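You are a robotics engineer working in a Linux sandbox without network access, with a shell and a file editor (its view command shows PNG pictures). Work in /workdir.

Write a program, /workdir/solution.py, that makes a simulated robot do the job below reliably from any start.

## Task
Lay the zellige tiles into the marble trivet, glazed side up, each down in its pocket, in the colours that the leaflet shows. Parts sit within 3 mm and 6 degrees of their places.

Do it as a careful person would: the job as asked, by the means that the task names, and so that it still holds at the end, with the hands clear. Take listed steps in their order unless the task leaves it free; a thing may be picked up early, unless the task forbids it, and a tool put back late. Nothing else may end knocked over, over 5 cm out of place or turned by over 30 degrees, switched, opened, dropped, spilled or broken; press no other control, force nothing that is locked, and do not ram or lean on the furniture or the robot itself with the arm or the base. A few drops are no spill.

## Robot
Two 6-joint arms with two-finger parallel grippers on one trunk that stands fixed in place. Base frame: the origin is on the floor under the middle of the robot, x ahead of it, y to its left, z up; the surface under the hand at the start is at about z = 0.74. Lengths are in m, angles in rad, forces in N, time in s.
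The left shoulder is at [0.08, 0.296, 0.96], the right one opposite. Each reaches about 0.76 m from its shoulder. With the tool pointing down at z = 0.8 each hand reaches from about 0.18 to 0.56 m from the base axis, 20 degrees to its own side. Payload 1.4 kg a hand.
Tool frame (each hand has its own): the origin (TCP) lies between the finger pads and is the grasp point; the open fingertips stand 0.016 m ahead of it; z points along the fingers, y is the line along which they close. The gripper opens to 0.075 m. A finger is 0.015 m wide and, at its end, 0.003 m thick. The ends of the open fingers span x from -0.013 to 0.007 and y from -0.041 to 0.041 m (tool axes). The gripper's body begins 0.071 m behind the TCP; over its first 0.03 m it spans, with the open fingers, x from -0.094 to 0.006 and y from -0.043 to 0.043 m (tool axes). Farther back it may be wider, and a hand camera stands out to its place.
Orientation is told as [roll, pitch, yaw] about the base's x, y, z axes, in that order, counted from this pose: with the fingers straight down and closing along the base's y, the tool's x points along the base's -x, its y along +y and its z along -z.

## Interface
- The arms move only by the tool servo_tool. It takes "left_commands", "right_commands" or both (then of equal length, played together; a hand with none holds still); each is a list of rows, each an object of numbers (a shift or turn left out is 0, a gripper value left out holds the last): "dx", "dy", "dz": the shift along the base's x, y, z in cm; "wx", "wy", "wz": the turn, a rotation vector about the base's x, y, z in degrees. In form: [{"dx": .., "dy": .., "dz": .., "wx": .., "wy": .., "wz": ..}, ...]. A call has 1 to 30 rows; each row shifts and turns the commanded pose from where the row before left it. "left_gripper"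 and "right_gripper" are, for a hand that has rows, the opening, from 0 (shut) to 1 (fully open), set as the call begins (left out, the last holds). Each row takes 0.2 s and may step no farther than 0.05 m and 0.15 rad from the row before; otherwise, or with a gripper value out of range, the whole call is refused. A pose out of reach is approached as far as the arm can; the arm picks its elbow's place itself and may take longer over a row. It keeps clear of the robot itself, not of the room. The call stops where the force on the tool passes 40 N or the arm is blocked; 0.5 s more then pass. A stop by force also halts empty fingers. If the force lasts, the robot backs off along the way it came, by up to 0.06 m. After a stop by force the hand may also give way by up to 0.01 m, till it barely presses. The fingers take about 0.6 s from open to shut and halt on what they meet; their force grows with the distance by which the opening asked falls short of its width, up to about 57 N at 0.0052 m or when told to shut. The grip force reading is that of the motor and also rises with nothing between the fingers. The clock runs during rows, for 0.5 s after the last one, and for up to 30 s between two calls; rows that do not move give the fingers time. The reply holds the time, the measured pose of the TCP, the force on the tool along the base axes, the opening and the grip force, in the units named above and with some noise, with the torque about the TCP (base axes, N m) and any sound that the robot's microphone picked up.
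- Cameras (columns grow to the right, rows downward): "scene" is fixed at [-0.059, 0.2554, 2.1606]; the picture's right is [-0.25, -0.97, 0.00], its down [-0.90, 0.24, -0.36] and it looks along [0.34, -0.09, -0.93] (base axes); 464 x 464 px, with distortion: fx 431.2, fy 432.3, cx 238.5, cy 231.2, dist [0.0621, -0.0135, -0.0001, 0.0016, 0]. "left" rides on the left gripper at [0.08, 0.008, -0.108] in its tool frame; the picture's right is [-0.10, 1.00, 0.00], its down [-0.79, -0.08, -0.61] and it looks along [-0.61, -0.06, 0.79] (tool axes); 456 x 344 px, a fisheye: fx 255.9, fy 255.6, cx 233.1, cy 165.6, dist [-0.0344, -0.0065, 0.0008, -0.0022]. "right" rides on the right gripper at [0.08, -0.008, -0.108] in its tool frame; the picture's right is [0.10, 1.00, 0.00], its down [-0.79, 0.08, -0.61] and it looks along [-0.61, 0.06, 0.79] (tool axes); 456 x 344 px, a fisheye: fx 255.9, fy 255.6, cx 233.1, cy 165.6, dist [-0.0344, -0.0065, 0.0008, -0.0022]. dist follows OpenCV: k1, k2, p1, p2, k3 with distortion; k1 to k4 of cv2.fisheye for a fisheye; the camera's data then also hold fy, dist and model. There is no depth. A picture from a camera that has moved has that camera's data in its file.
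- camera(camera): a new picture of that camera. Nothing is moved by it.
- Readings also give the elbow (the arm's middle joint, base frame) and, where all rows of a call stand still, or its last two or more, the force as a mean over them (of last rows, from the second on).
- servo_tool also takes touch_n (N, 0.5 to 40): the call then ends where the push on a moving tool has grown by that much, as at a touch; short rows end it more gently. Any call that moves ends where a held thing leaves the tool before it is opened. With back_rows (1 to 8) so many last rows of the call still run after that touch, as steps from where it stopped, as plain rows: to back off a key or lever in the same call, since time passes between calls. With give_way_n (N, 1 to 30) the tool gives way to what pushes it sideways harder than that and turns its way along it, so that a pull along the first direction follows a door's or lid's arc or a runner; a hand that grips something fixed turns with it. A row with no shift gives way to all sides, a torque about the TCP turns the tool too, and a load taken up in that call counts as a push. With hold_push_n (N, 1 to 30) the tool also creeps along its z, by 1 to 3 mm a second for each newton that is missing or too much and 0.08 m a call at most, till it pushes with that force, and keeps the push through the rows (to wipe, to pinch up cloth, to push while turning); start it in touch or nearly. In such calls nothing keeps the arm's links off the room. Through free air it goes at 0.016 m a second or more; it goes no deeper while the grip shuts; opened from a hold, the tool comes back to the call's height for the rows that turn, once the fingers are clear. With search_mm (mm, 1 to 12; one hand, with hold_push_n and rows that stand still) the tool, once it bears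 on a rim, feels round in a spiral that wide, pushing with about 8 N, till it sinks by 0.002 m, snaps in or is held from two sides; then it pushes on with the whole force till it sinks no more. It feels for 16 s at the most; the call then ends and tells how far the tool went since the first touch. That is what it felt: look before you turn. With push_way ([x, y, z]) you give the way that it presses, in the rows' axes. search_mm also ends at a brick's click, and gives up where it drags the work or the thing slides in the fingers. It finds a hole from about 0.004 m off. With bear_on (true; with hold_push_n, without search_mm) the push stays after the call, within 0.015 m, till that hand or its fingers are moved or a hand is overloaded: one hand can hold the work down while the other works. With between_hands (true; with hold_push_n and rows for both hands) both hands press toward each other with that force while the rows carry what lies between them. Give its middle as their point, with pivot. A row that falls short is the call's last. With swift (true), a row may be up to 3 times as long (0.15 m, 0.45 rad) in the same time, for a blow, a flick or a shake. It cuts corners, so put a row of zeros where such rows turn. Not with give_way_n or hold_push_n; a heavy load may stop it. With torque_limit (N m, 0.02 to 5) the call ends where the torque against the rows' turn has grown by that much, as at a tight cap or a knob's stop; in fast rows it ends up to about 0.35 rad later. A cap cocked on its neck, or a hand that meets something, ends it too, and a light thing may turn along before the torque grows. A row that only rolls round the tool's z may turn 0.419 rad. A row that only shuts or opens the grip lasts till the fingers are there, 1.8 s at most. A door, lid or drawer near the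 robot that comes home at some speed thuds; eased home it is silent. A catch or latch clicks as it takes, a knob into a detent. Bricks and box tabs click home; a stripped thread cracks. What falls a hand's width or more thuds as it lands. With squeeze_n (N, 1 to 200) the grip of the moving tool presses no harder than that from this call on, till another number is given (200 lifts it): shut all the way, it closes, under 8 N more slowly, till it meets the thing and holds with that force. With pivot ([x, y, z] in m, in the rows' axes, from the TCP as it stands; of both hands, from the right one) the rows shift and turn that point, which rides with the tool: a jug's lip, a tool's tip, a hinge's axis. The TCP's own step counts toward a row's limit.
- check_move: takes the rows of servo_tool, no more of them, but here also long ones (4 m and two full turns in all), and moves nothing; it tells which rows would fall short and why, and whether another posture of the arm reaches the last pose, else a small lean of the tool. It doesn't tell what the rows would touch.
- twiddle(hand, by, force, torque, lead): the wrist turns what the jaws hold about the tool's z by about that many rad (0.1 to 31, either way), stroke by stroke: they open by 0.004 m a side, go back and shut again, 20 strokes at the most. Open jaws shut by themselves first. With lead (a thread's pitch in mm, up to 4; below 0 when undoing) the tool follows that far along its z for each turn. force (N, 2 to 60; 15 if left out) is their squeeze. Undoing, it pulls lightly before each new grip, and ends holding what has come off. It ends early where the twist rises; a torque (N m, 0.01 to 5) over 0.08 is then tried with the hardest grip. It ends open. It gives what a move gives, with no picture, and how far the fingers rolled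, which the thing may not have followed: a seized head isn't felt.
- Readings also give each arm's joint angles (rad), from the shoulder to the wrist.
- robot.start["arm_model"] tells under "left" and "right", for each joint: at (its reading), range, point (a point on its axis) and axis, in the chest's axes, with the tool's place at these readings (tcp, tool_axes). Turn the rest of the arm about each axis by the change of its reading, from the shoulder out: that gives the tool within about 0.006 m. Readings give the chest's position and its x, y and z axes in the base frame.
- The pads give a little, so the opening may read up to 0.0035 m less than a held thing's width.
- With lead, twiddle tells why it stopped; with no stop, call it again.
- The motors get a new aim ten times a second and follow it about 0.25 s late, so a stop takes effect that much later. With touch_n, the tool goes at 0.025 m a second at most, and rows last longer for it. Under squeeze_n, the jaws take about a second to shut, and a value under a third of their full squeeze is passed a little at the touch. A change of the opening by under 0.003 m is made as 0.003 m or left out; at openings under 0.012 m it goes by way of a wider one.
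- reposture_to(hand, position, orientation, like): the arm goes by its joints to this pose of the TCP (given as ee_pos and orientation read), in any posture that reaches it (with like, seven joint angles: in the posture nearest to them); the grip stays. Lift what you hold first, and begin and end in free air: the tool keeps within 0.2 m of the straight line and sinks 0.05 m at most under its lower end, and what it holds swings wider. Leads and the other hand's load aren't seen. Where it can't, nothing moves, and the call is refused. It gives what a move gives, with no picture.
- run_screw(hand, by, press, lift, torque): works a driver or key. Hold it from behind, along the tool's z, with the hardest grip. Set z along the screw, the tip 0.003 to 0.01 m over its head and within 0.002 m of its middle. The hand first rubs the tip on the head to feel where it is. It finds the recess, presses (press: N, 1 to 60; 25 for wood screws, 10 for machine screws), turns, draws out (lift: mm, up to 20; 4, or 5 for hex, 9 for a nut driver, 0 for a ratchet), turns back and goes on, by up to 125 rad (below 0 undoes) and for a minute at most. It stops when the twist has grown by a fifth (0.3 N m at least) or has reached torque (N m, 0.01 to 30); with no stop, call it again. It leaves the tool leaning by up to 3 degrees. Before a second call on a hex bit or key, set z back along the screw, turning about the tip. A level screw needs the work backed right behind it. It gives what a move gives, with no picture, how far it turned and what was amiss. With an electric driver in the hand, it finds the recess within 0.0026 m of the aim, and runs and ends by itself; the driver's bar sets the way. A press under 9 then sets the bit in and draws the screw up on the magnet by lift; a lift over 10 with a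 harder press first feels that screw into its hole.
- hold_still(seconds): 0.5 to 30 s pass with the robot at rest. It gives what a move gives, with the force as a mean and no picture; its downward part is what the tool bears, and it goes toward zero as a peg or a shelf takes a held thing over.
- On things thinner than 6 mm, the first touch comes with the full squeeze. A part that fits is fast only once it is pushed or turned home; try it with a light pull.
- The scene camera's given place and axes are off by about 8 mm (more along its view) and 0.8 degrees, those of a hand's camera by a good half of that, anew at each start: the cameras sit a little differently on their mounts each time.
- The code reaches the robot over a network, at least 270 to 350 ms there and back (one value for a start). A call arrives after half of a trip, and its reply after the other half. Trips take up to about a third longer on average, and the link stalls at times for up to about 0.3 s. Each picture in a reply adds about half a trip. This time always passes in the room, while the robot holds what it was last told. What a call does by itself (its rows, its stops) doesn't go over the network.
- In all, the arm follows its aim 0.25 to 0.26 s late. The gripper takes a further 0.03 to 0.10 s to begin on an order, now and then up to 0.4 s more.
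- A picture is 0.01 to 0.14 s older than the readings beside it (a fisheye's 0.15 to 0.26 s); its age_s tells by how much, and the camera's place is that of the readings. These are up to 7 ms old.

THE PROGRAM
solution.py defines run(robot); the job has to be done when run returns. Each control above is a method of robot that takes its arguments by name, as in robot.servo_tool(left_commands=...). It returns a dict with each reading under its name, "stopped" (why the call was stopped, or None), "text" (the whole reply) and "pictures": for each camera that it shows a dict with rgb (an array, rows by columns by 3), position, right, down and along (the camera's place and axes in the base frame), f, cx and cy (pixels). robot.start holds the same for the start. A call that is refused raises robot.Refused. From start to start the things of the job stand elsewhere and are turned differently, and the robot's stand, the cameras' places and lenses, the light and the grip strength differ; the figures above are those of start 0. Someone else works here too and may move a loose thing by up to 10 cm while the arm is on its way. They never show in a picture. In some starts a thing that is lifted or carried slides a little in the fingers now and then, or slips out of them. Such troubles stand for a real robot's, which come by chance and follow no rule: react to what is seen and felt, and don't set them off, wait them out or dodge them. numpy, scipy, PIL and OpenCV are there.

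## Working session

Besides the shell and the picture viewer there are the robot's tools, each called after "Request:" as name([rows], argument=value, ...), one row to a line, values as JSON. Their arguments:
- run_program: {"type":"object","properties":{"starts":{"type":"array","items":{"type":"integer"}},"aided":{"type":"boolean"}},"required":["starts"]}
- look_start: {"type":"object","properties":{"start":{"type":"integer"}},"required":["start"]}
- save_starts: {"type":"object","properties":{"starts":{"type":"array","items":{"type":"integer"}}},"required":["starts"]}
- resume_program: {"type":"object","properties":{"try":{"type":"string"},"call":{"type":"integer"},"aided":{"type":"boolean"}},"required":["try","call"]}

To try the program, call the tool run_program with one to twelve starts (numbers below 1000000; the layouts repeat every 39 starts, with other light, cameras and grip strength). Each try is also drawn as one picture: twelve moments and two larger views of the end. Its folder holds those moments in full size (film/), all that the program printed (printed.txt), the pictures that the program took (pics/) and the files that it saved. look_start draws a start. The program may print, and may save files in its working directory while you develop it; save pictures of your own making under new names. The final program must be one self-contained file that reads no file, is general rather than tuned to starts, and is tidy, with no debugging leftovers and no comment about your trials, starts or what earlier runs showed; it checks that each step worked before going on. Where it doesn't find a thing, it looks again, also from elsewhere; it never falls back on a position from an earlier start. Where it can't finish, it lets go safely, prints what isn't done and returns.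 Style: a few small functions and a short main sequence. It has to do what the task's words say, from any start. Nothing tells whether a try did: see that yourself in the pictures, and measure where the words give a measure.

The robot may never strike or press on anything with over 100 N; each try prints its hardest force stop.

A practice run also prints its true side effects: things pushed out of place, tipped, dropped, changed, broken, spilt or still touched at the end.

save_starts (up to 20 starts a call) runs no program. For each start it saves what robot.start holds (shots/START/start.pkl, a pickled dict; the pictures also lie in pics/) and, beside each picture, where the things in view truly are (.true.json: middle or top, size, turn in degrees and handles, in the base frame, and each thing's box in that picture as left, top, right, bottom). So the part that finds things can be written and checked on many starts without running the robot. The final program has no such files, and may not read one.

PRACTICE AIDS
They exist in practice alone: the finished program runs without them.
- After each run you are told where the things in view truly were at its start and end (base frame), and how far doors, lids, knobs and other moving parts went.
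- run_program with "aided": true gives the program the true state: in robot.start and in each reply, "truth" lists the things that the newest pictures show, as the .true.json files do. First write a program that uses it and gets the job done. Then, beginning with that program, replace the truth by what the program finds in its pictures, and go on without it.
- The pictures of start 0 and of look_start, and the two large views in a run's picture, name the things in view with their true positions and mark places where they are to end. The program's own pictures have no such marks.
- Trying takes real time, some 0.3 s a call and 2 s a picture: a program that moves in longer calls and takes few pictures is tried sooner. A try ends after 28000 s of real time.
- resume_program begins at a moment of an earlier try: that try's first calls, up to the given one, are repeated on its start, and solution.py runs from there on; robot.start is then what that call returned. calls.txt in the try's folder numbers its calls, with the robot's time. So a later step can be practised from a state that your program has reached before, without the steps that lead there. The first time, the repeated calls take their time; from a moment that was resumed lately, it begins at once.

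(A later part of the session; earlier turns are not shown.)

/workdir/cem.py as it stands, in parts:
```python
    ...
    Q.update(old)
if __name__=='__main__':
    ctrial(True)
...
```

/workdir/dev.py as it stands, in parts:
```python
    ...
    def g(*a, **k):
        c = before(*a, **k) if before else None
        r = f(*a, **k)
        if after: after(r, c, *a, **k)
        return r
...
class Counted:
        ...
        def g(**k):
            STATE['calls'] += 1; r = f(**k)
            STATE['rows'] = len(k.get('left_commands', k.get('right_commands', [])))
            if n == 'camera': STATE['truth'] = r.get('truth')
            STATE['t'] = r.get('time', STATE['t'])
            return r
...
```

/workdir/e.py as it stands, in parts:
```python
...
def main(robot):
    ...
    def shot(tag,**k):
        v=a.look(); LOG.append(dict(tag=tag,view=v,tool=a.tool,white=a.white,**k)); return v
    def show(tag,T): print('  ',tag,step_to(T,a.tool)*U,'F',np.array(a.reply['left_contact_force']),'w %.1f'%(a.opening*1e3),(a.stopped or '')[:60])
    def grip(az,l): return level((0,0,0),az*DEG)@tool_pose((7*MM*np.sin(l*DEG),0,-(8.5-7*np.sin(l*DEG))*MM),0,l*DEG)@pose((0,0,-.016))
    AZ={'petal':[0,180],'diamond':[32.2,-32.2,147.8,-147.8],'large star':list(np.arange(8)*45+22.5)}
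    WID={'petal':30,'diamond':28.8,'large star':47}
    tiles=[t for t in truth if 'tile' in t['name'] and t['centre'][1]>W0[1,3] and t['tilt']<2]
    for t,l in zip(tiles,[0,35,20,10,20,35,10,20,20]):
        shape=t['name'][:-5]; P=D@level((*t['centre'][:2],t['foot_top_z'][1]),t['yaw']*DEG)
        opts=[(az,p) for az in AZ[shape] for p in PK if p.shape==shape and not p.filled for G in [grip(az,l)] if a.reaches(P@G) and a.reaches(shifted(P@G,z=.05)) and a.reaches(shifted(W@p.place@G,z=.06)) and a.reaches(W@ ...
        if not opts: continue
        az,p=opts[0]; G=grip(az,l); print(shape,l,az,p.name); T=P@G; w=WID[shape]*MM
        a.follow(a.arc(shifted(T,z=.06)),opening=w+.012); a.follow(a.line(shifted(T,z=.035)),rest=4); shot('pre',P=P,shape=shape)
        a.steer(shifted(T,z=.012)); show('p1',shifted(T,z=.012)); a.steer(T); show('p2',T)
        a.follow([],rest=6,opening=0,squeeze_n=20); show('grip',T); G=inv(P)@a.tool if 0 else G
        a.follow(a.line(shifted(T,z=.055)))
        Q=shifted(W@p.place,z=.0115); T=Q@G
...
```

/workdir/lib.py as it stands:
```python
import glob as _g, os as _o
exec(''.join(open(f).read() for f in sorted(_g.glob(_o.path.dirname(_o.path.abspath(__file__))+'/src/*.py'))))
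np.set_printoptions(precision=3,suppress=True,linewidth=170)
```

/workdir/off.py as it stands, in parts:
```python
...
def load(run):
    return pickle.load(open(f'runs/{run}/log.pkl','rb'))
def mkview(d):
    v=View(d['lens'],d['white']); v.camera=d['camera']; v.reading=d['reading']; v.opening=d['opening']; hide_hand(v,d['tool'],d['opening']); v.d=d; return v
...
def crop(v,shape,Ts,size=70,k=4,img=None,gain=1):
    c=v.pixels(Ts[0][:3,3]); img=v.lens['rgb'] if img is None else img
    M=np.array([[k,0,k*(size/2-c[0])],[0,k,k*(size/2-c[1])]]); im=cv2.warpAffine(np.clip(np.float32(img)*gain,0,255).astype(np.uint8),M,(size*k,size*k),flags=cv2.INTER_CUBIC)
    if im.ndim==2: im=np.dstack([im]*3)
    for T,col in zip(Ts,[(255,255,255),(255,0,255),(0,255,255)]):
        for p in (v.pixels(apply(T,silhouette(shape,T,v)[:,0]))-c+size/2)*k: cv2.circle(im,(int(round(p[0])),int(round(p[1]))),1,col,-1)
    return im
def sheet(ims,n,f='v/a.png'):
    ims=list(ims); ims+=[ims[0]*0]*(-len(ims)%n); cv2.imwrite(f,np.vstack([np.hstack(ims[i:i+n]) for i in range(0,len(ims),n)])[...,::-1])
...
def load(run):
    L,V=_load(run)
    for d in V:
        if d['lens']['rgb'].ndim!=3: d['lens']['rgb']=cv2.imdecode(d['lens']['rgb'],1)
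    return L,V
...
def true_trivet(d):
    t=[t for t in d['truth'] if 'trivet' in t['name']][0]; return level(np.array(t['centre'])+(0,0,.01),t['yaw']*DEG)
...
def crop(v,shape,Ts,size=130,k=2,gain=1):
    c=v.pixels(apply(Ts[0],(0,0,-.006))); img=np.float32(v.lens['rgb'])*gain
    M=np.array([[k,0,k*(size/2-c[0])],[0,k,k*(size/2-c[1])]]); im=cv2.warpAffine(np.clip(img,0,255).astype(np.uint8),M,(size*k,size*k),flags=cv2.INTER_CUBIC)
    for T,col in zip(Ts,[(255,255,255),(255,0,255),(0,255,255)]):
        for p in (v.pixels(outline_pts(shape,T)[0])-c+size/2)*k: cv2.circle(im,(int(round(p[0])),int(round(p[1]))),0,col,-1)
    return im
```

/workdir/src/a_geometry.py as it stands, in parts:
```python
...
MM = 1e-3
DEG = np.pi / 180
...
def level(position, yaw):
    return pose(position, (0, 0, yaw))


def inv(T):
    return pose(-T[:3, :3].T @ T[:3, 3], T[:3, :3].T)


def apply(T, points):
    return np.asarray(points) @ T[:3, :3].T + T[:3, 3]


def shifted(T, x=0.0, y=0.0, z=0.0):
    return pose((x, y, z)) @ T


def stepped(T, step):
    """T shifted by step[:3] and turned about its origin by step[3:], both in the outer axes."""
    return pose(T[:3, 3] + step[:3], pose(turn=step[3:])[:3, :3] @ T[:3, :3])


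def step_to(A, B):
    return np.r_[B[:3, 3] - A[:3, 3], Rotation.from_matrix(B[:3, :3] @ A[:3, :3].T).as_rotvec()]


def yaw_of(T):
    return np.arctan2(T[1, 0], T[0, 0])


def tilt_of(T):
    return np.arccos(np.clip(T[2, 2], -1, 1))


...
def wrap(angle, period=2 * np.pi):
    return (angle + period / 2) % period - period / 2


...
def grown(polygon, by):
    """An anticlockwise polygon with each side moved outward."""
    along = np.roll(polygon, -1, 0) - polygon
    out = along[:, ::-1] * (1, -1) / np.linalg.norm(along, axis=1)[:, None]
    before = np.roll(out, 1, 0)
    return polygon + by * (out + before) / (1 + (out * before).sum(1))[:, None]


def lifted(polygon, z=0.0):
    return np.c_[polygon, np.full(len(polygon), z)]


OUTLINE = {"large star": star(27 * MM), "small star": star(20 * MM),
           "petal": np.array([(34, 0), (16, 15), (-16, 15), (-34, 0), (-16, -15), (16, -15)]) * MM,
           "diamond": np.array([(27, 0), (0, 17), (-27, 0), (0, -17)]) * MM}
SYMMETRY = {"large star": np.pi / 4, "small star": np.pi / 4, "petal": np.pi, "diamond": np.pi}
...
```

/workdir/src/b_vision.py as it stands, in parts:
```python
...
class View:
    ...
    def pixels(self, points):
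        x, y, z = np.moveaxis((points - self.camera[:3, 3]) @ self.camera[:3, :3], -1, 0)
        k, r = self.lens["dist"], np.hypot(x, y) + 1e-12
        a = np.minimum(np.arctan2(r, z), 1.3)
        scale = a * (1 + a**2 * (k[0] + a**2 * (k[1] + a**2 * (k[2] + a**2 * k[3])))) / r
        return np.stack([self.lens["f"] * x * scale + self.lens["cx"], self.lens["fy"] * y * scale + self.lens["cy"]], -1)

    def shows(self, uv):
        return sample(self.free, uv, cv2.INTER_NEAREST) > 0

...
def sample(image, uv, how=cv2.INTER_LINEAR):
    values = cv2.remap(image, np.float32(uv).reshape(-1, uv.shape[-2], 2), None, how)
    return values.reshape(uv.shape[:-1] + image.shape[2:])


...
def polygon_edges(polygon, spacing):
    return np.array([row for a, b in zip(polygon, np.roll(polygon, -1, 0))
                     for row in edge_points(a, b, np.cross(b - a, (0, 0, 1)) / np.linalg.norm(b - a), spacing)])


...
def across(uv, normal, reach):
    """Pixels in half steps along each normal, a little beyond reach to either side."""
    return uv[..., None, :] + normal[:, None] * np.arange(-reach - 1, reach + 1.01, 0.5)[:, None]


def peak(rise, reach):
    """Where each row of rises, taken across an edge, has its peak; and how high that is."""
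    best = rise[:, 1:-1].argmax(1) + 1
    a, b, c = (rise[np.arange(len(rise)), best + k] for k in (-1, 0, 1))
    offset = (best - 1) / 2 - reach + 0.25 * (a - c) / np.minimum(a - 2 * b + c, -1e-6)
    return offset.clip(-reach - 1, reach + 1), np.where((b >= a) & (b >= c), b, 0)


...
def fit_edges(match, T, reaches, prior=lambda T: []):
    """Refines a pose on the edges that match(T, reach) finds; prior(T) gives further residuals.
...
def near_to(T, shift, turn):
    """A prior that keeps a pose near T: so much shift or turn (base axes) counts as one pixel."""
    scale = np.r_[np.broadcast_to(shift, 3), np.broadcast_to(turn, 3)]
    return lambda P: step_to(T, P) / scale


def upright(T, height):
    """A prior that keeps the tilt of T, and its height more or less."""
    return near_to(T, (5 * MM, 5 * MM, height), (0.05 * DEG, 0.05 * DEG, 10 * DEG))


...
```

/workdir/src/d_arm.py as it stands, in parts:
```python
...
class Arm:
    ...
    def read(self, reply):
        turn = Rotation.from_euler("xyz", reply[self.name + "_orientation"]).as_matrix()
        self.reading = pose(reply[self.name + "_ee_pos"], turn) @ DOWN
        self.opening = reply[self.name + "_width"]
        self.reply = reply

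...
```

```bash
cd /workdir && cat > st0.py <<'E'
from off import *
import glob
OUT=[]
for r in sorted(glob.glob('runs/019_*')):
    run=r[5:]; L,V=load(run); sv=[l for l in L if l['kind']=='survey'][0]; W=sv['trivet']
    Wt=true_trivet([d for d in V if any('trivet' in t['name'] for t in d['truth'])][0])
    if abs(wrap(yaw_of(W)-yaw_of(Wt)))>2: Wt=Wt@level((0,0,0),np.pi)
    G=W@inv(Wt); n=0; prev=None
    for l in L:
        if l['kind'] not in('study','pre'): continue
        d=V[l['view']]; c=l['guess'][:3,3]
        ts=sorted([t for t in d['truth'] if l['shape'] in t['name']],key=lambda t:np.linalg.norm(apply(G,t['centre'])[:2]-c[:2]))
        t=ts[0] if ts and np.linalg.norm(apply(G,ts[0]['centre'])[:2]-c[:2])<.025 else None
        OUT.append(dict(l,d=d,run=run,t=t,c=apply(G,t['centre']) if t else None,yaw=t['yaw']*DEG+yaw_of(G) if t else None)); n+=1
    print(run,n,len(sv['tiles']),step_to(Wt,W)*U,open(r+'/trace.txt').read().count('TROUBLE'))
pickle.dump(OUT,open('study.pkl','wb'))
E
python3 st0.py
cat > st1.py <<'E'
from off import *
import time
ST=pickle.load(open('study.pkl','rb'))
for s in ST: s['v']=mkview(s['d'])
def report(fn,kind='study',show=True):
    t0=time.time(); lev=[]; til=[]; oth=[]
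    for i,s in enumerate(ST):
        if s['kind']!=kind: continue
        T,sh=fn(s); s['F'],s['sh']=T,sh; t=s['t']
        if not t: oth.append(f"{i}{s['colour'][:3]}{s['shape'][0]}:{tilt_of(T)/DEG:.0f}/{sh*100:.0f}/{T[2,3]*1e3-760:.0f}"); continue
        e=(apply(T,(0,0,-.0085))-s['c'])*1e3; s['e']=e
        if t['tilt']<2: lev.append((i,tilt_of(T)/DEG,sh,e[2],wrap(yaw_of(T)-s['yaw'],SYMMETRY[s['shape']])/DEG))
        else: til.append(f"{i}{s['colour'][:3]}:{t['tilt']}>{tilt_of(T)/DEG:.0f}/{sh*100:.0f}/{e[2]:.0f}")
    A=np.array(lev); print(f"{time.time()-t0:.0f}s level n={len(A)} tilt pct",np.percentile(A[:,1],[50,90,100]),'share',np.percentile(A[:,2]*100,[0,10,50]),'z',np.percentile(A[:,3],[0,10,50,90,100]),'yaw',np.percentile(abs(A[:,4]),[50,90,100]))
    if show:
        print('  bad:',[f"{int(i)}{ST[int(i)]['colour'][:3]}:{a:.0f}/{b*100:.0f}/{z:.0f}" for i,a,b,z,y in A if a>4 or b<.6 or abs(z)>3 or abs(y)>3])
        print('  tilted:',*til); print('  other:',*oth)
if __name__=='__main__': report(lambda s:(s['T'],s['share']))
E
python3 st1.py
```

```text
019_start10 27 19 [3.6 8.9 0.  0.  0.  0.8] 0
019_start11 29 19 [-4.5  7.7  0.   0.   0.   1. ] 0
019_start14 29 19 [ 4.4 -8.2  0.   0.   0.  -0.9] 0
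019_start21 27 19 [-3.9  3.   0.   0.   0.  -0.2] 0
019_start25 30 19 [ 1.2 -7.   0.   0.   0.  -0.7] 0
019_start28 30 19 [ -5.2 -17.6   0.    0.    0.   -2.4] 0
019_start31 30 19 [ -4.6 -14.2   0.    0.    0.   -1.4] 0
019_start37 29 18 [ 6.6 -9.8  0.   0.   0.  -1.3] 0
0s level n=107 tilt pct [ 0.  14.2 36.5] share [40.  62.9 93.9] z [-7.3 -2.1 -0.   1.1  8.2] yaw [ 1.2  4.6 35.7]
  bad: ['2bla:27/66/-7', '12bla:33/65/-6', '24yel:12/89/-1', '28bla:27/63/-6', '39bla:20/96/1', '58bla:31/63/-0', '62yel:6/83/-1', '63yel:23/67/-2', '65bla:21/58/2', '86bla:5/93/-0', '112bla:36/57/-1', '113gre:0/98/3', '117yel:0/80/3', '120yel:8/40/-1', '125bla:36/62/-3', '152bla:18/62/8', '172bla:0/60/-5', '179yel:8/58/1', '191blu:5/91/-2', '202bla:9/63/-3', '207red:0/60/-0', '211bla:26/58/-1']
  tilted: 7yel:10>15/84/1 9blu:8>7/82/-3 30blu:15>21/93/-4 34yel:19>16/96/-0 75blu:22>21/99/2 94blu:11>9/97/2 97yel:24>24/95/0 115blu:20>22/86/-1 133blu:10>11/98/1 145blu:36>24/75/-5 177yel:25>18/87/0
  other: 13reds:0/70/3 22blad:0/99/4 25grep:0/101/5 26reds:0/86/5 40reds:0/48/4 49blad:28/77/9 54reds:0/81/2 70blad:19/95/7 71reds:5/54/2 81grep:0/99/6 83reds:0/90/4 91blad:0/6/-2 98reds:0/65/2 107blad:21/73/6 110grep:0/97/4 111reds:0/88/4 127blad:21/52/-2 128reds:25/55/-1 139grep:0/104/4 140reds:0/84/2 142blad:0/6/4 157reds:0/82/5 166grep:0/87/7 167reds:0/76/5 169blad:6/95/2 186reds:0/83/4 196blad:8/94/1 198grep:0/101/5 199reds:0/81/4 214reds:0/61/4 224blad:0/90/4 226grep:0/100/5 229reds:0/83/2
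```

```bash
cd /workdir && python3 - <<'E'
from st1 import *
ims=[]
for i in (2,12,28,39,58,112,125,152,202,24,63,120,179,145,207,128,40,91,142,30):
    s=ST[i]; im=crop(s['v'],s['shape'],[s['T']],136,2,gain=1.6); cv2.putText(im,str(i),(3,14),0,.5,(255,255,255)); ims.append(im)
sheet(ims,5)
E
```

```text
(no output)
```

View /workdir/v/a.png

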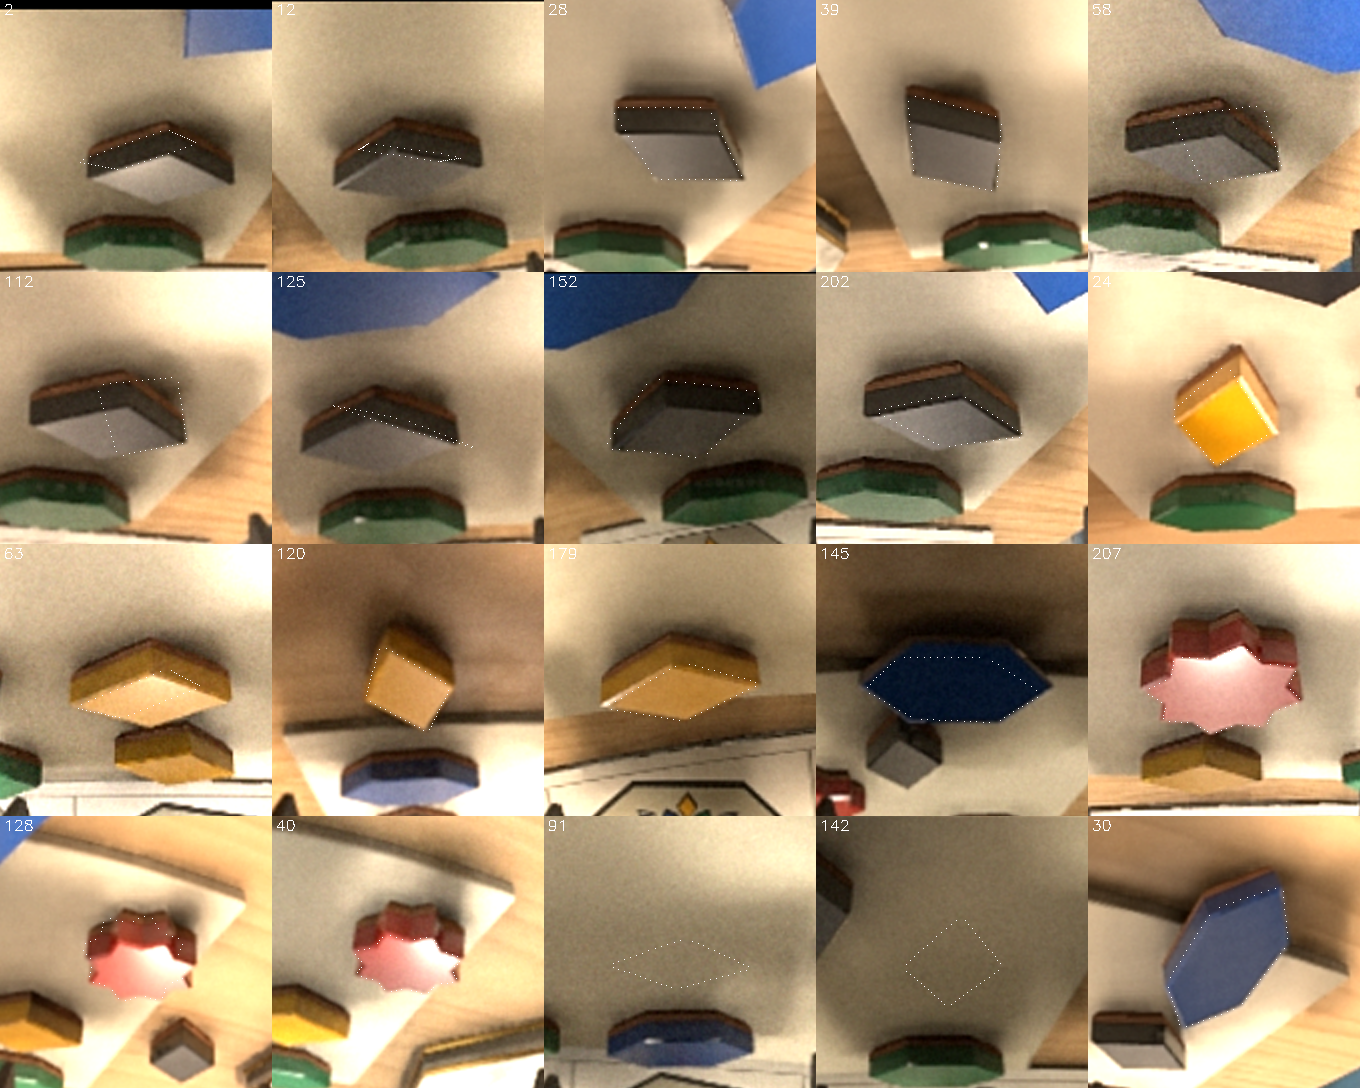

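```bash
cd /workdir && cat > st2.py <<'E'
from st1 import *
PAR=dict(top=.4,flank=9.3,fin=0.,taper=2.,thick=17.,s0=.03,base=.3,blur=1.2,bonus=1.04)
def solid_edges(shape):
    rows=[]
    for k,(inset,depth) in enumerate(((PAR['top'],0),(PAR['fin'],PAR['flank']),(PAR['taper'],PAR['thick']))):
        p,d,o=np.moveaxis(polygon_edges(lifted(grown(OUTLINE[shape],-inset*MM),-depth*MM),3*MM),1,0)
        faces=[0*o+(0,0,1),o,o-(0,0,PAR['taper']/(PAR['thick']-PAR['flank'])),0*o-(0,0,1)]
        rows.append(np.stack([p,d,faces[k],faces[k+1],o,0*o+k],1))
    return np.concatenate(rows)
def build():
    global SOLID; SOLID={s:solid_edges(s) for s in OUTLINE}
build()
def visible(view,shape,T):
    e=SOLID[shape]; ray=apply(inv(T),view.camera[:3,3])-e[:,0]; ray/=np.linalg.norm(ray,axis=1)[:,None]
    a,b=(ray*e[:,2]).sum(1),(ray*e[:,3]).sum(1); up=ray[:,2]>0
    keep=np.where(up,a,b)>0.12*((e[:,5,0]>0)==up)
    if 'star' in shape:
        q=e[:,0]+ray*(-e[:,0,2]/ray[:,2])[:,None]*.6; r=np.hypot(*q[:,:2].T); an=abs(wrap(np.arctan2(q[:,1],q[:,0]),np.pi/4)); R=OUTLINE[shape][0,0]
        keep&=(e[:,5,0]==0)|(r*np.cos(an-np.pi/4)>R*.7071+.5*MM)
    e=e[keep]
    uv,ahead=view.pixels(apply(T,np.array([e[:,0],e[:,0]+1e-3*e[:,1]]))); t=ahead-uv
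    return e,uv,t[:,0]+1j*t[:,1]
def field(view):
    L=np.log(view.rgb+.15); gx,gy=(cv2.Scharr(L,-1,*k)/32 for k in ((1,0),(0,1))); g=gx+1j*gy
    Z=-(g**2).sum(2)/((abs(g)**2).sum(2)+PAR['s0']**2)
    Z=np.where(view.free>0,Z,0).astype(np.complex64); return np.dstack([Z.real,Z.imag])
def score(view,Z,shape,T,shifts=np.zeros((1,2))):
    e,uv,t=visible(view,shape,T); z=sample(Z,uv+shifts[:,None]); w=t**2/abs(t)
    return z[...,0]@w.real+z[...,1]@w.imag-PAR['base']*abs(t).sum()
def match(view,shape,T,reach,full=False):
    e,uv,t=visible(view,shape,T); t=t/abs(t); normal=np.c_[t.imag,-t.real]; along=1.5*np.c_[t.real,t.imag][:,None]
    L=np.log(sum(sample(view.rgb,across(uv,normal,reach)+k*along) for k in (-1,0,1))/3+.15)
    offset,h=peak(np.linalg.norm(L[:,2:]-L[:,:-2],axis=2),reach); vis=view.shows(uv); f=vis&(h>PAR.get('h',.02))
    if full: return e[f],(uv+normal*offset[:,None])[f],normal[f],h[f]
    return view,e[f,0],(uv+normal*offset[:,None])[f],normal[f],vis.sum()
SH=np.mgrid[-26:27:2,-26:27:2].reshape(2,-1).T.astype(float)
TILTS=[(0,0)]+[(t*np.cos(w),t*np.sin(w)) for t,n in ((11,6),(22,12),(33,16)) for w in np.arange(n)*2*np.pi/n]
def search(s,dbg=False):
    view,shape=s['v'],s['shape']; Z=field(view); Zb=cv2.GaussianBlur(Z,(0,0),PAR['blur']); g=s['guess']; c=[]
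    for (a,b),dy in itertools.product(TILTS,(-10,0,10)):
        T=stepped(level((*g[:2,3],.762),yaw_of(g)+dy*DEG),np.array([0,0,0,a,b,0])*DEG)
        sc=score(view,Zb,shape,T,SH); k=sc.argmax(); uv=view.pixels(T[:3,3]+np.r_[[[0,0,0]],np.eye(3)[:2]*MM])
        d=np.linalg.solve((uv[1:]-uv[0]).T,SH[k])*MM; c.append((sc[k],shifted(T,*d),a==b==0))
    c.sort(key=lambda r:-r[0]); out=[]
    for sc,T,flat in [r for r in c if r[2]]+[r for r in c if not r[2]][:5]:
        F,sh=fit_edges(lambda T,r:[match(view,shape,T,r)],T,(4,3,2,1.5),upright(T,4*MM) if flat else near_to(T,4*MM,10*DEG))
        if flat or tilt_of(F)>5*DEG: out.append((score(view,Z,shape,F)[0]*(PAR['bonus'] if flat else 1),F,sh,flat))
    s['out']=out; b=max(out,key=lambda r:r[0]); s['sc']=b[0]
    return b[1],b[2]
if __name__=='__main__':
    report(search)
    pickle.dump([(s.get('F'),s.get('sh')) for s in ST],open('stF.pkl','wb'))
E
python3 st2.py
```

```text
17s level n=107 tilt pct [0.  0.  6.6] share [54.9 67.1 76.3] z [-3.6 -1.3 -0.2  1.3  2.9] yaw [0.7 1.4 5.9]
  bad: ['24yel:0/64/-4', '36blu:0/55/2', '137yel:0/67/-3', '159yel:7/81/-0', '190yel:5/89/-1']
  tilted: 7yel:10>9/82/1 9blu:8>6/65/1 30blu:15>15/72/-1 34yel:19>18/65/-0 75blu:22>24/65/1 94blu:11>10/78/1 97yel:24>27/89/-0 115blu:20>18/68/-1 133blu:10>9/73/1 145blu:36>34/81/-3 177yel:25>23/66/-2
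  other: 13reds:0/77/3 22blad:0/67/4 25grep:0/75/5 26reds:0/71/6 40reds:0/79/3 49blad:0/68/2 54reds:0/63/4 70blad:0/78/6 71reds:0/76/4 81grep:0/75/5 83reds:0/70/4 91blad:33/45/3 98reds:0/83/2 107blad:24/72/1 110grep:0/71/4 111reds:0/61/4 127blad:0/70/-2 128reds:0/81/3 139grep:0/76/4 140reds:0/70/2 142blad:32/49/6 157reds:0/65/4 166grep:0/64/7 167reds:0/63/6 169blad:0/63/6 186reds:0/66/3 196blad:0/55/4 198grep:5/92/3 199reds:0/72/5 214reds:0/78/3 224blad:0/67/4 226grep:0/76/5 229reds:0/64/3
```

```bash
cd /workdir && cat > st3.py <<'E'
from st2 import *
import st2
for s,(F,sh) in zip(ST,pickle.load(open('stF.pkl','rb'))): s['F']=F
# mean gradient profile down the facing sides, as depth in mm along the nominal outline
import collections
prof=collections.defaultdict(list); dep=np.arange(-3,22,.5)
for s in ST:
    if s['kind']!='study' or not s['t'] or s['t']['tilt']>2 or tilt_of(s['F'])>0.03 or 'star' in s['shape']: continue
    v=s['v']; e=polygon_edges(lifted(OUTLINE[s['shape']]),3*MM); ray=apply(inv(s['F']),v.camera[:3,3])-e[:,0]; ray/=np.linalg.norm(ray,axis=1)[:,None]
    k=(ray*e[:,2]).sum(1)>.6
    if k.sum()<4: continue
    L=np.log(sample(v.rgb,v.pixels(apply(s['F'],e[k,0][:,None]-dep[:,None]*MM*np.array([0,0,1])))).mean(0)+.15)
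    prof[s['colour']].append(np.linalg.norm(np.gradient(L,axis=0),axis=1))
print(dep)
for c in prof: print(c,len(prof[c]),(np.mean(prof[c],0)*300).astype(int))
E
python3 st3.py; python3 - <<'E'
import os; os.chdir('/workdir')
from st2 import *
for s,(F,sh) in zip(ST,pickle.load(open('stF.pkl','rb'))): s['F']=F
ims=[]
for i in (24,36,107,159,190,198,207,145):
    s=ST[i]; v=s['v']; c=v.pixels(apply(s['F'],(0,0,-.006))); k=3; n=116
    im=cv2.warpAffine(np.clip(v.lens['rgb']*1.7,0,255).astype(np.uint8),np.array([[k,0,k*(n/2-c[0])],[0,k,k*(n/2-c[1])]]),(n*k,n*k),flags=cv2.INTER_CUBIC)
    for p in (visible(v,s['shape'],s['F'])[1]-c+n/2)*k: cv2.circle(im,(int(round(p[0])),int(round(p[1]))),1,(0,255,255),-1)
    ims.append(im)
sheet(ims,4)
E
```

```text
[-3.  -2.5 -2.  -1.5 -1.  -0.5  0.   0.5  1.   1.5  2.   2.5  3.   3.5  4.   4.5  5.   5.5  6.   6.5  7.   7.5  8.   8.5  9.   9.5 10.  10.5 11.  11.5 12.  12.5 13.  13.5 14.  14.5 15.  15.5 16.
 16.5 17.  17.5 18.  18.5 19.  19.5 20.  20.5 21.  21.5]
blue 25 [ 5  8 15 23 32 35 31 24 18 11  6  2  1  1  2  2  2  2  3  5  8 12 17 22 25 27 25 22 20 20 22 27 23 24 36 47 44 33 21 14 11  9 10 11 11 11 10 10  9  9]
black 21 [ 6  6 15 34 51 55 43 26 17 14  8  3  1  1  1  2  2  2  2  3  4  7 11 13 15 22 28 24 13  5 12 22 24 16 20 43 55 49 35 21 13 10  9 11 12 13 13 13 11 11]
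green 25 [ 5  6 13 22 29 30 30 27 22 16  9  4  2  1  1  1  1  2  2  3  4  6 10 14 17 18 17 14 11 11 16 21 19 10 29 55 64 54 36 21 13 10 10 12 13 13 13 11 10 10]
yellow 23 [ 6  8 16 24 30 30 31 34 31 21 10  5  3  1  1  1  2  2  2  2  3  5  8 13 18 22 21 18 14 12 15 18 19 23 32 51 58 47 32 20 12 10  9 10 11 12 11 10  9  9]
```

View /workdir/v/a.png

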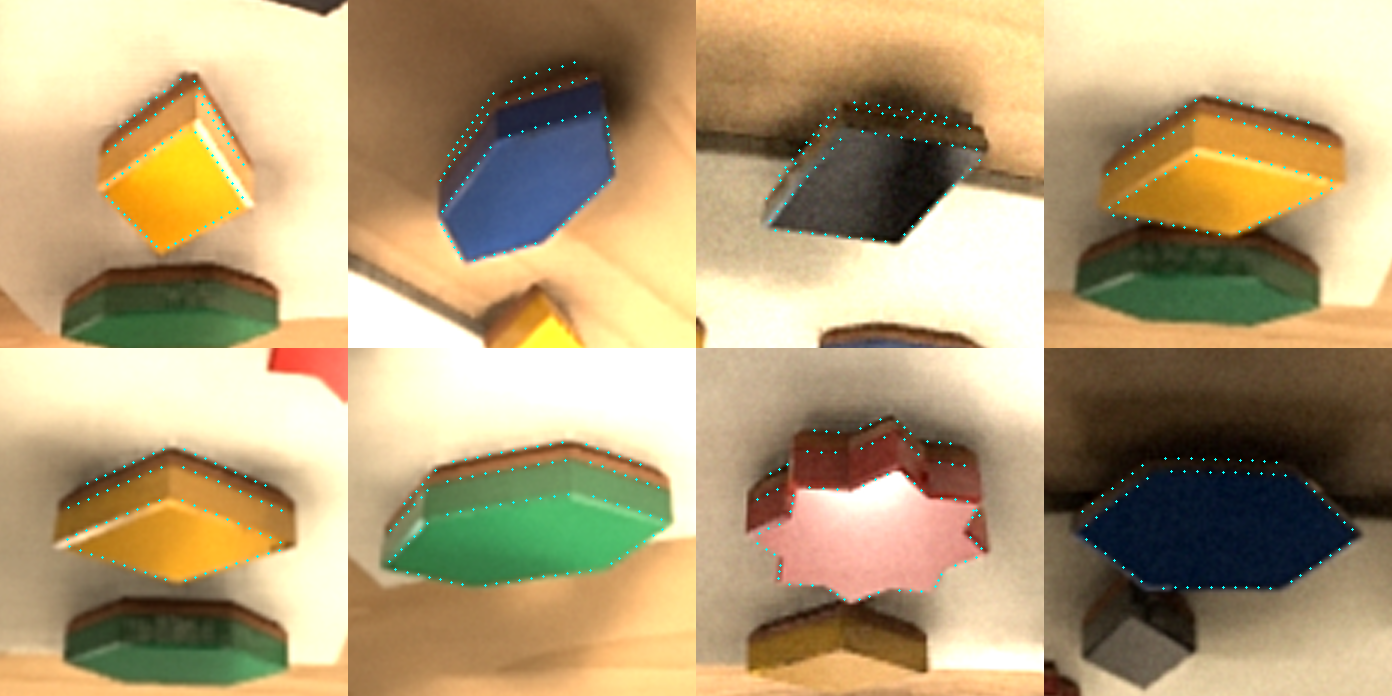

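```bash
cd /workdir && python3 - <<'E'
s=open('st2.py').read()
a=s.index('PAR=dict'); b=s.index('def build')
s=s[:a]+'''PAR=dict(rings=[(.5,0),(0,9.5),(0.,12.3),(3.3,17.)],s0=.03,base=.3,blur=1.2,bonus=1.04)
def solid_edges(shape):
    rows=[]; R=PAR['rings']
    for k,(inset,depth) in enumerate(R):
        p,d,o=np.moveaxis(polygon_edges(lifted(grown(OUTLINE[shape],-inset*MM),-depth*MM),3*MM),1,0)
        faces=[0*o+(0,0,1)]+[o-(0,0,(b[0]-a[0])/(b[1]-a[1])) for a,b in zip(R,R[1:])]+[0*o-(0,0,1)]
        rows.append(np.stack([p,d,faces[k],faces[k+1],o,0*o+k],1))
    return np.concatenate(rows)
'''+s[b:]
open('st2.py','w').write(s)
E
cat > st4.py <<'E'
from st2 import *
import st2
for s,(F,sh) in zip(ST,pickle.load(open('stF.pkl','rb'))): s['F']=F
G=[s for s in ST if s['kind']=='study' and s['t'] and s['t']['tilt']<2]
for s in G: s['F']=level(s['F'][:3,3],yaw_of(s['F']))
for it in range(3):
    A=np.zeros((8,8)); B=np.zeros(8); cnt=np.zeros(4)
    for s in G:
        v=s['v']; T0=level((*s['F'][:2,3],s['t']['foot_top_z'][1]),yaw_of(s['F']))
        T,_=fit_edges(lambda T,r:[match(v,s['shape'],T,r)],s['F'],(2,1.5),upright(T0,.7*MM)); s['F']=T
        e,g,n,h=match(v,s['shape'],T,1.5,True); f=lambda T,P:((v.pixels(apply(T,P))-g)*n).sum(1); r=f(T,e[:,0])
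        J=np.array([(f(stepped(T,d*1e-4),e[:,0])-r)*10 for d in np.eye(6)[[0,1,2]]]+[(f(stepped(T,np.eye(6)[5]*1e-3),e[:,0])-r)]).T
        K=np.array([(f(T,e[:,0]+1e-4*(e[:,5,0]==k)[:,None]*d)-r)*10 for k in range(4) for d in (-e[:,4],np.array([0,0,-1]))]).T
        w=1/(1+(r/.5)**2); J=np.r_[J*w[:,None]**.5,[[0,0,.5,0]]]; K=np.r_[K*w[:,None]**.5,np.zeros((1,8))]; r=np.r_[r*w**.5,.5*(T-T0)[2,3]*1e3]
        Pm=np.eye(len(r))-J@np.linalg.pinv(J); A+=K.T@Pm@K; B+=K.T@Pm@r; cnt+=np.bincount(e[:,5,0].astype(int),minlength=4)
    d=-np.linalg.solve(A+np.diag([1,1e6,30,30,30,30,30,1e6]),B); R=np.array(PAR['rings'])+d.reshape(4,2); PAR['rings']=R.tolist(); st2.build(); print(R.round(2).tolist(),cnt)
report(search)
E
python3 st4.py
```

```text
[[0.47, -0.0], [-0.11, 9.3], [-0.07, 12.53], [3.02, 17.0]] [4535. 2035. 1376. 1057.]
[[0.44, -0.0], [-0.21, 9.16], [-0.13, 12.83], [2.89, 17.0]] [4544. 2030. 1440. 1088.]
[[0.4, -0.0], [-0.29, 9.06], [-0.08, 13.3], [2.83, 17.0]] [4531. 2036. 1762.  999.]
18s level n=107 tilt pct [0. 0. 0.] share [54.5 64.  70.7] z [-2.7 -0.6  0.8  2.1  3.9] yaw [0.9 1.8 2.6]
  bad: ['36blu:0/59/1', '113gre:0/72/4', '117yel:0/55/3']
  tilted: 7yel:10>13/67/-1 9blu:8>5/66/-0 30blu:15>16/72/-1 34yel:19>16/65/1 75blu:22>26/65/0 94blu:11>11/72/0 97yel:24>26/83/-0 115blu:20>17/75/0 133blu:10>11/67/1 145blu:36>38/81/-3 177yel:25>27/63/-3
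  other: 13reds:41/47/2 22blad:0/70/6 25grep:0/78/6 26reds:0/68/5 40reds:0/74/4 49blad:0/70/3 54reds:0/62/4 70blad:0/76/6 71reds:0/67/5 81grep:0/72/7 83reds:0/62/6 91blad:0/39/5 98reds:0/68/3 107blad:25/69/-1 110grep:0/73/5 111reds:40/38/3 127blad:0/70/-2 128reds:0/70/4 139grep:0/71/5 140reds:0/62/4 142blad:29/36/2 157reds:0/60/6 166grep:0/72/7 167reds:0/63/6 169blad:0/64/5 186reds:38/36/3 196blad:5/76/3 198grep:0/76/6 199reds:0/48/6 214reds:0/72/4 224blad:0/70/5 226grep:0/77/6 229reds:0/62/4
```

```bash
cd /workdir && python3 - <<'E'
s=open('st2.py').read()
s=s.replace("rings=[(.5,0),(0,9.5),(0.,12.3),(3.3,17.)]","rings=[(.45,0),(0,9.4),(0.,12.5),(3.1,17.)]")
s=s.replace("keep=np.where(up,a,b)>0.12*((e[:,5,0]>0)==up)","k=e[:,5,0]; keep=np.where(k==0,True,np.where(k==1,a>PAR.get('f1',.12),np.where(k==2,(a>PAR.get('f2',.4))&(b<0),a>0)))")
open('st2.py','w').write(s)
E
cat > st5.py <<'E'
from st2 import *
import st2
report(search)
base=dict(PAR)
for k,vals in dict(s0=(.015,.05),base=(.15,.45),h=(.01,.04),f2=(.25,)).items():
    for x in vals:
        PAR.clear(); PAR.update(base); PAR[k]=x; print(k,x,end=' '); report(search,show=False)
        print('    oth',[ (i,round(tilt_of(s['F'])/DEG)) for i,s in enumerate(ST) if s['kind']=='study' and not s['t'] and tilt_of(s['F'])>.05], 'til',[round(tilt_of(s['F'])/DEG)-s['t']['tilt'] for s in ST if s['kind']=='study' and s['t'] and s['t']['tilt']>2])
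E
python3 st5.py
```

```text
16s level n=107 tilt pct [0. 0. 0.] share [60.1 66.8 75. ] z [-2.3 -0.7  0.8  2.4  3.8] yaw [0.7 1.9 3. ]
  bad: ['113gre:0/78/4', '117yel:0/65/3', '120yel:0/81/3', '159yel:0/69/3']
  tilted: 7yel:10>9/84/2 9blu:8>6/73/2 30blu:15>15/75/-0 34yel:19>16/69/0 75blu:22>20/68/1 94blu:11>10/77/1 97yel:24>25/89/-0 115blu:20>21/80/1 133blu:10>10/71/1 145blu:36>34/81/-3 177yel:25>21/73/-2
  other: 13reds:0/68/4 22blad:0/74/6 25grep:0/81/6 26reds:0/66/5 40reds:0/79/4 49blad:0/74/3 54reds:0/63/4 70blad:0/82/6 71reds:0/71/5 81grep:5/79/5 83reds:0/63/6 91blad:38/54/1 98reds:0/73/2 107blad:25/71/1 110grep:0/73/5 111reds:0/65/5 127blad:0/74/-2 128reds:0/75/4 139grep:0/78/4 140reds:0/63/4 142blad:31/56/5 157reds:0/57/5 166grep:0/71/7 167reds:0/57/7 169blad:0/79/7 186reds:0/63/5 196blad:6/69/5 198grep:0/75/7 199reds:0/51/6 214reds:0/77/4 224blad:0/75/5 226grep:0/82/5 229reds:0/65/5
s0 0.015 17s level n=107 tilt pct [0. 0. 0.] share [60.1 66.1 75. ] z [-2.3 -0.7  0.8  2.3  3.8] yaw [0.7 1.9 3. ]
    oth [(13, 42), (54, 36), (81, 5), (91, 38), (107, 24), (142, 33), (186, 38), (196, 6)] til [-1, -2, 0, -3, -2, -1, 1, 1, 0, -2, -4]
s0 0.05 17s level n=107 tilt pct [0.  0.  5.9] share [60.1 66.8 75.5] z [-2.3 -0.7  0.8  2.1  3.8] yaw [0.9 1.9 7.4]
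    oth [(81, 5), (91, 37), (107, 25), (142, 33), (196, 6)] til [-1, -2, -1, -3, -2, -1, 2, 1, 0, -5, -4]
base 0.15 17s level n=107 tilt pct [ 0.   0.  17.6] share [59.4 66.1 74.7] z [-2.3 -0.7  0.8  2.4  3.8] yaw [0.8 1.9 3. ]
    oth [(81, 5), (91, 38), (107, 24), (142, 33), (196, 6)] til [-1, -2, 0, -3, -2, -1, 1, 1, 0, -2, -4]
base 0.45 18s level n=107 tilt pct [0.  0.  5.4] share [60.1 66.8 75.7] z [-2.3 -0.7  0.8  2.1  3.8] yaw [0.7 1.9 5.6]
    oth [(81, 5), (91, 38), (107, 25), (142, 31), (196, 6)] til [-1, -2, 0, -3, -2, -1, 1, 1, 0, -2, -4]
h 0.01 18s level n=107 tilt pct [0. 0. 0.] share [60.1 66.8 75.1] z [-2.3 -0.7  0.8  2.4  3.8] yaw [0.7 1.9 3. ]
    oth [(81, 5), (91, 39), (107, 25), (142, 30), (196, 6)] til [-1, -2, 0, -3, -2, -1, 1, 1, 0, -2, -4]
h 0.04 18s level n=107 tilt pct [0. 0. 0.] share [61.4 66.5 74.6] z [-2.3 -0.6  0.8  2.3  3.7] yaw [0.7 1.9 3. ]
    oth [(81, 5), (91, 42), (107, 25), (142, 32), (196, 6)] til [-1, -2, 0, -3, -2, -1, 1, 1, 0, -2, -4]
f2 0.25 18s level n=107 tilt pct [ 0.   0.  26.1] share [60.4 64.7 74.5] z [-4.6 -0.7  0.9  2.1  3.8] yaw [0.8 1.9 7.6]
    oth [(81, 5), (91, 38), (107, 25), (142, 31)] til [2, -3, 1, -3, 2, -1, 1, -2, 1, -2, 0]
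```

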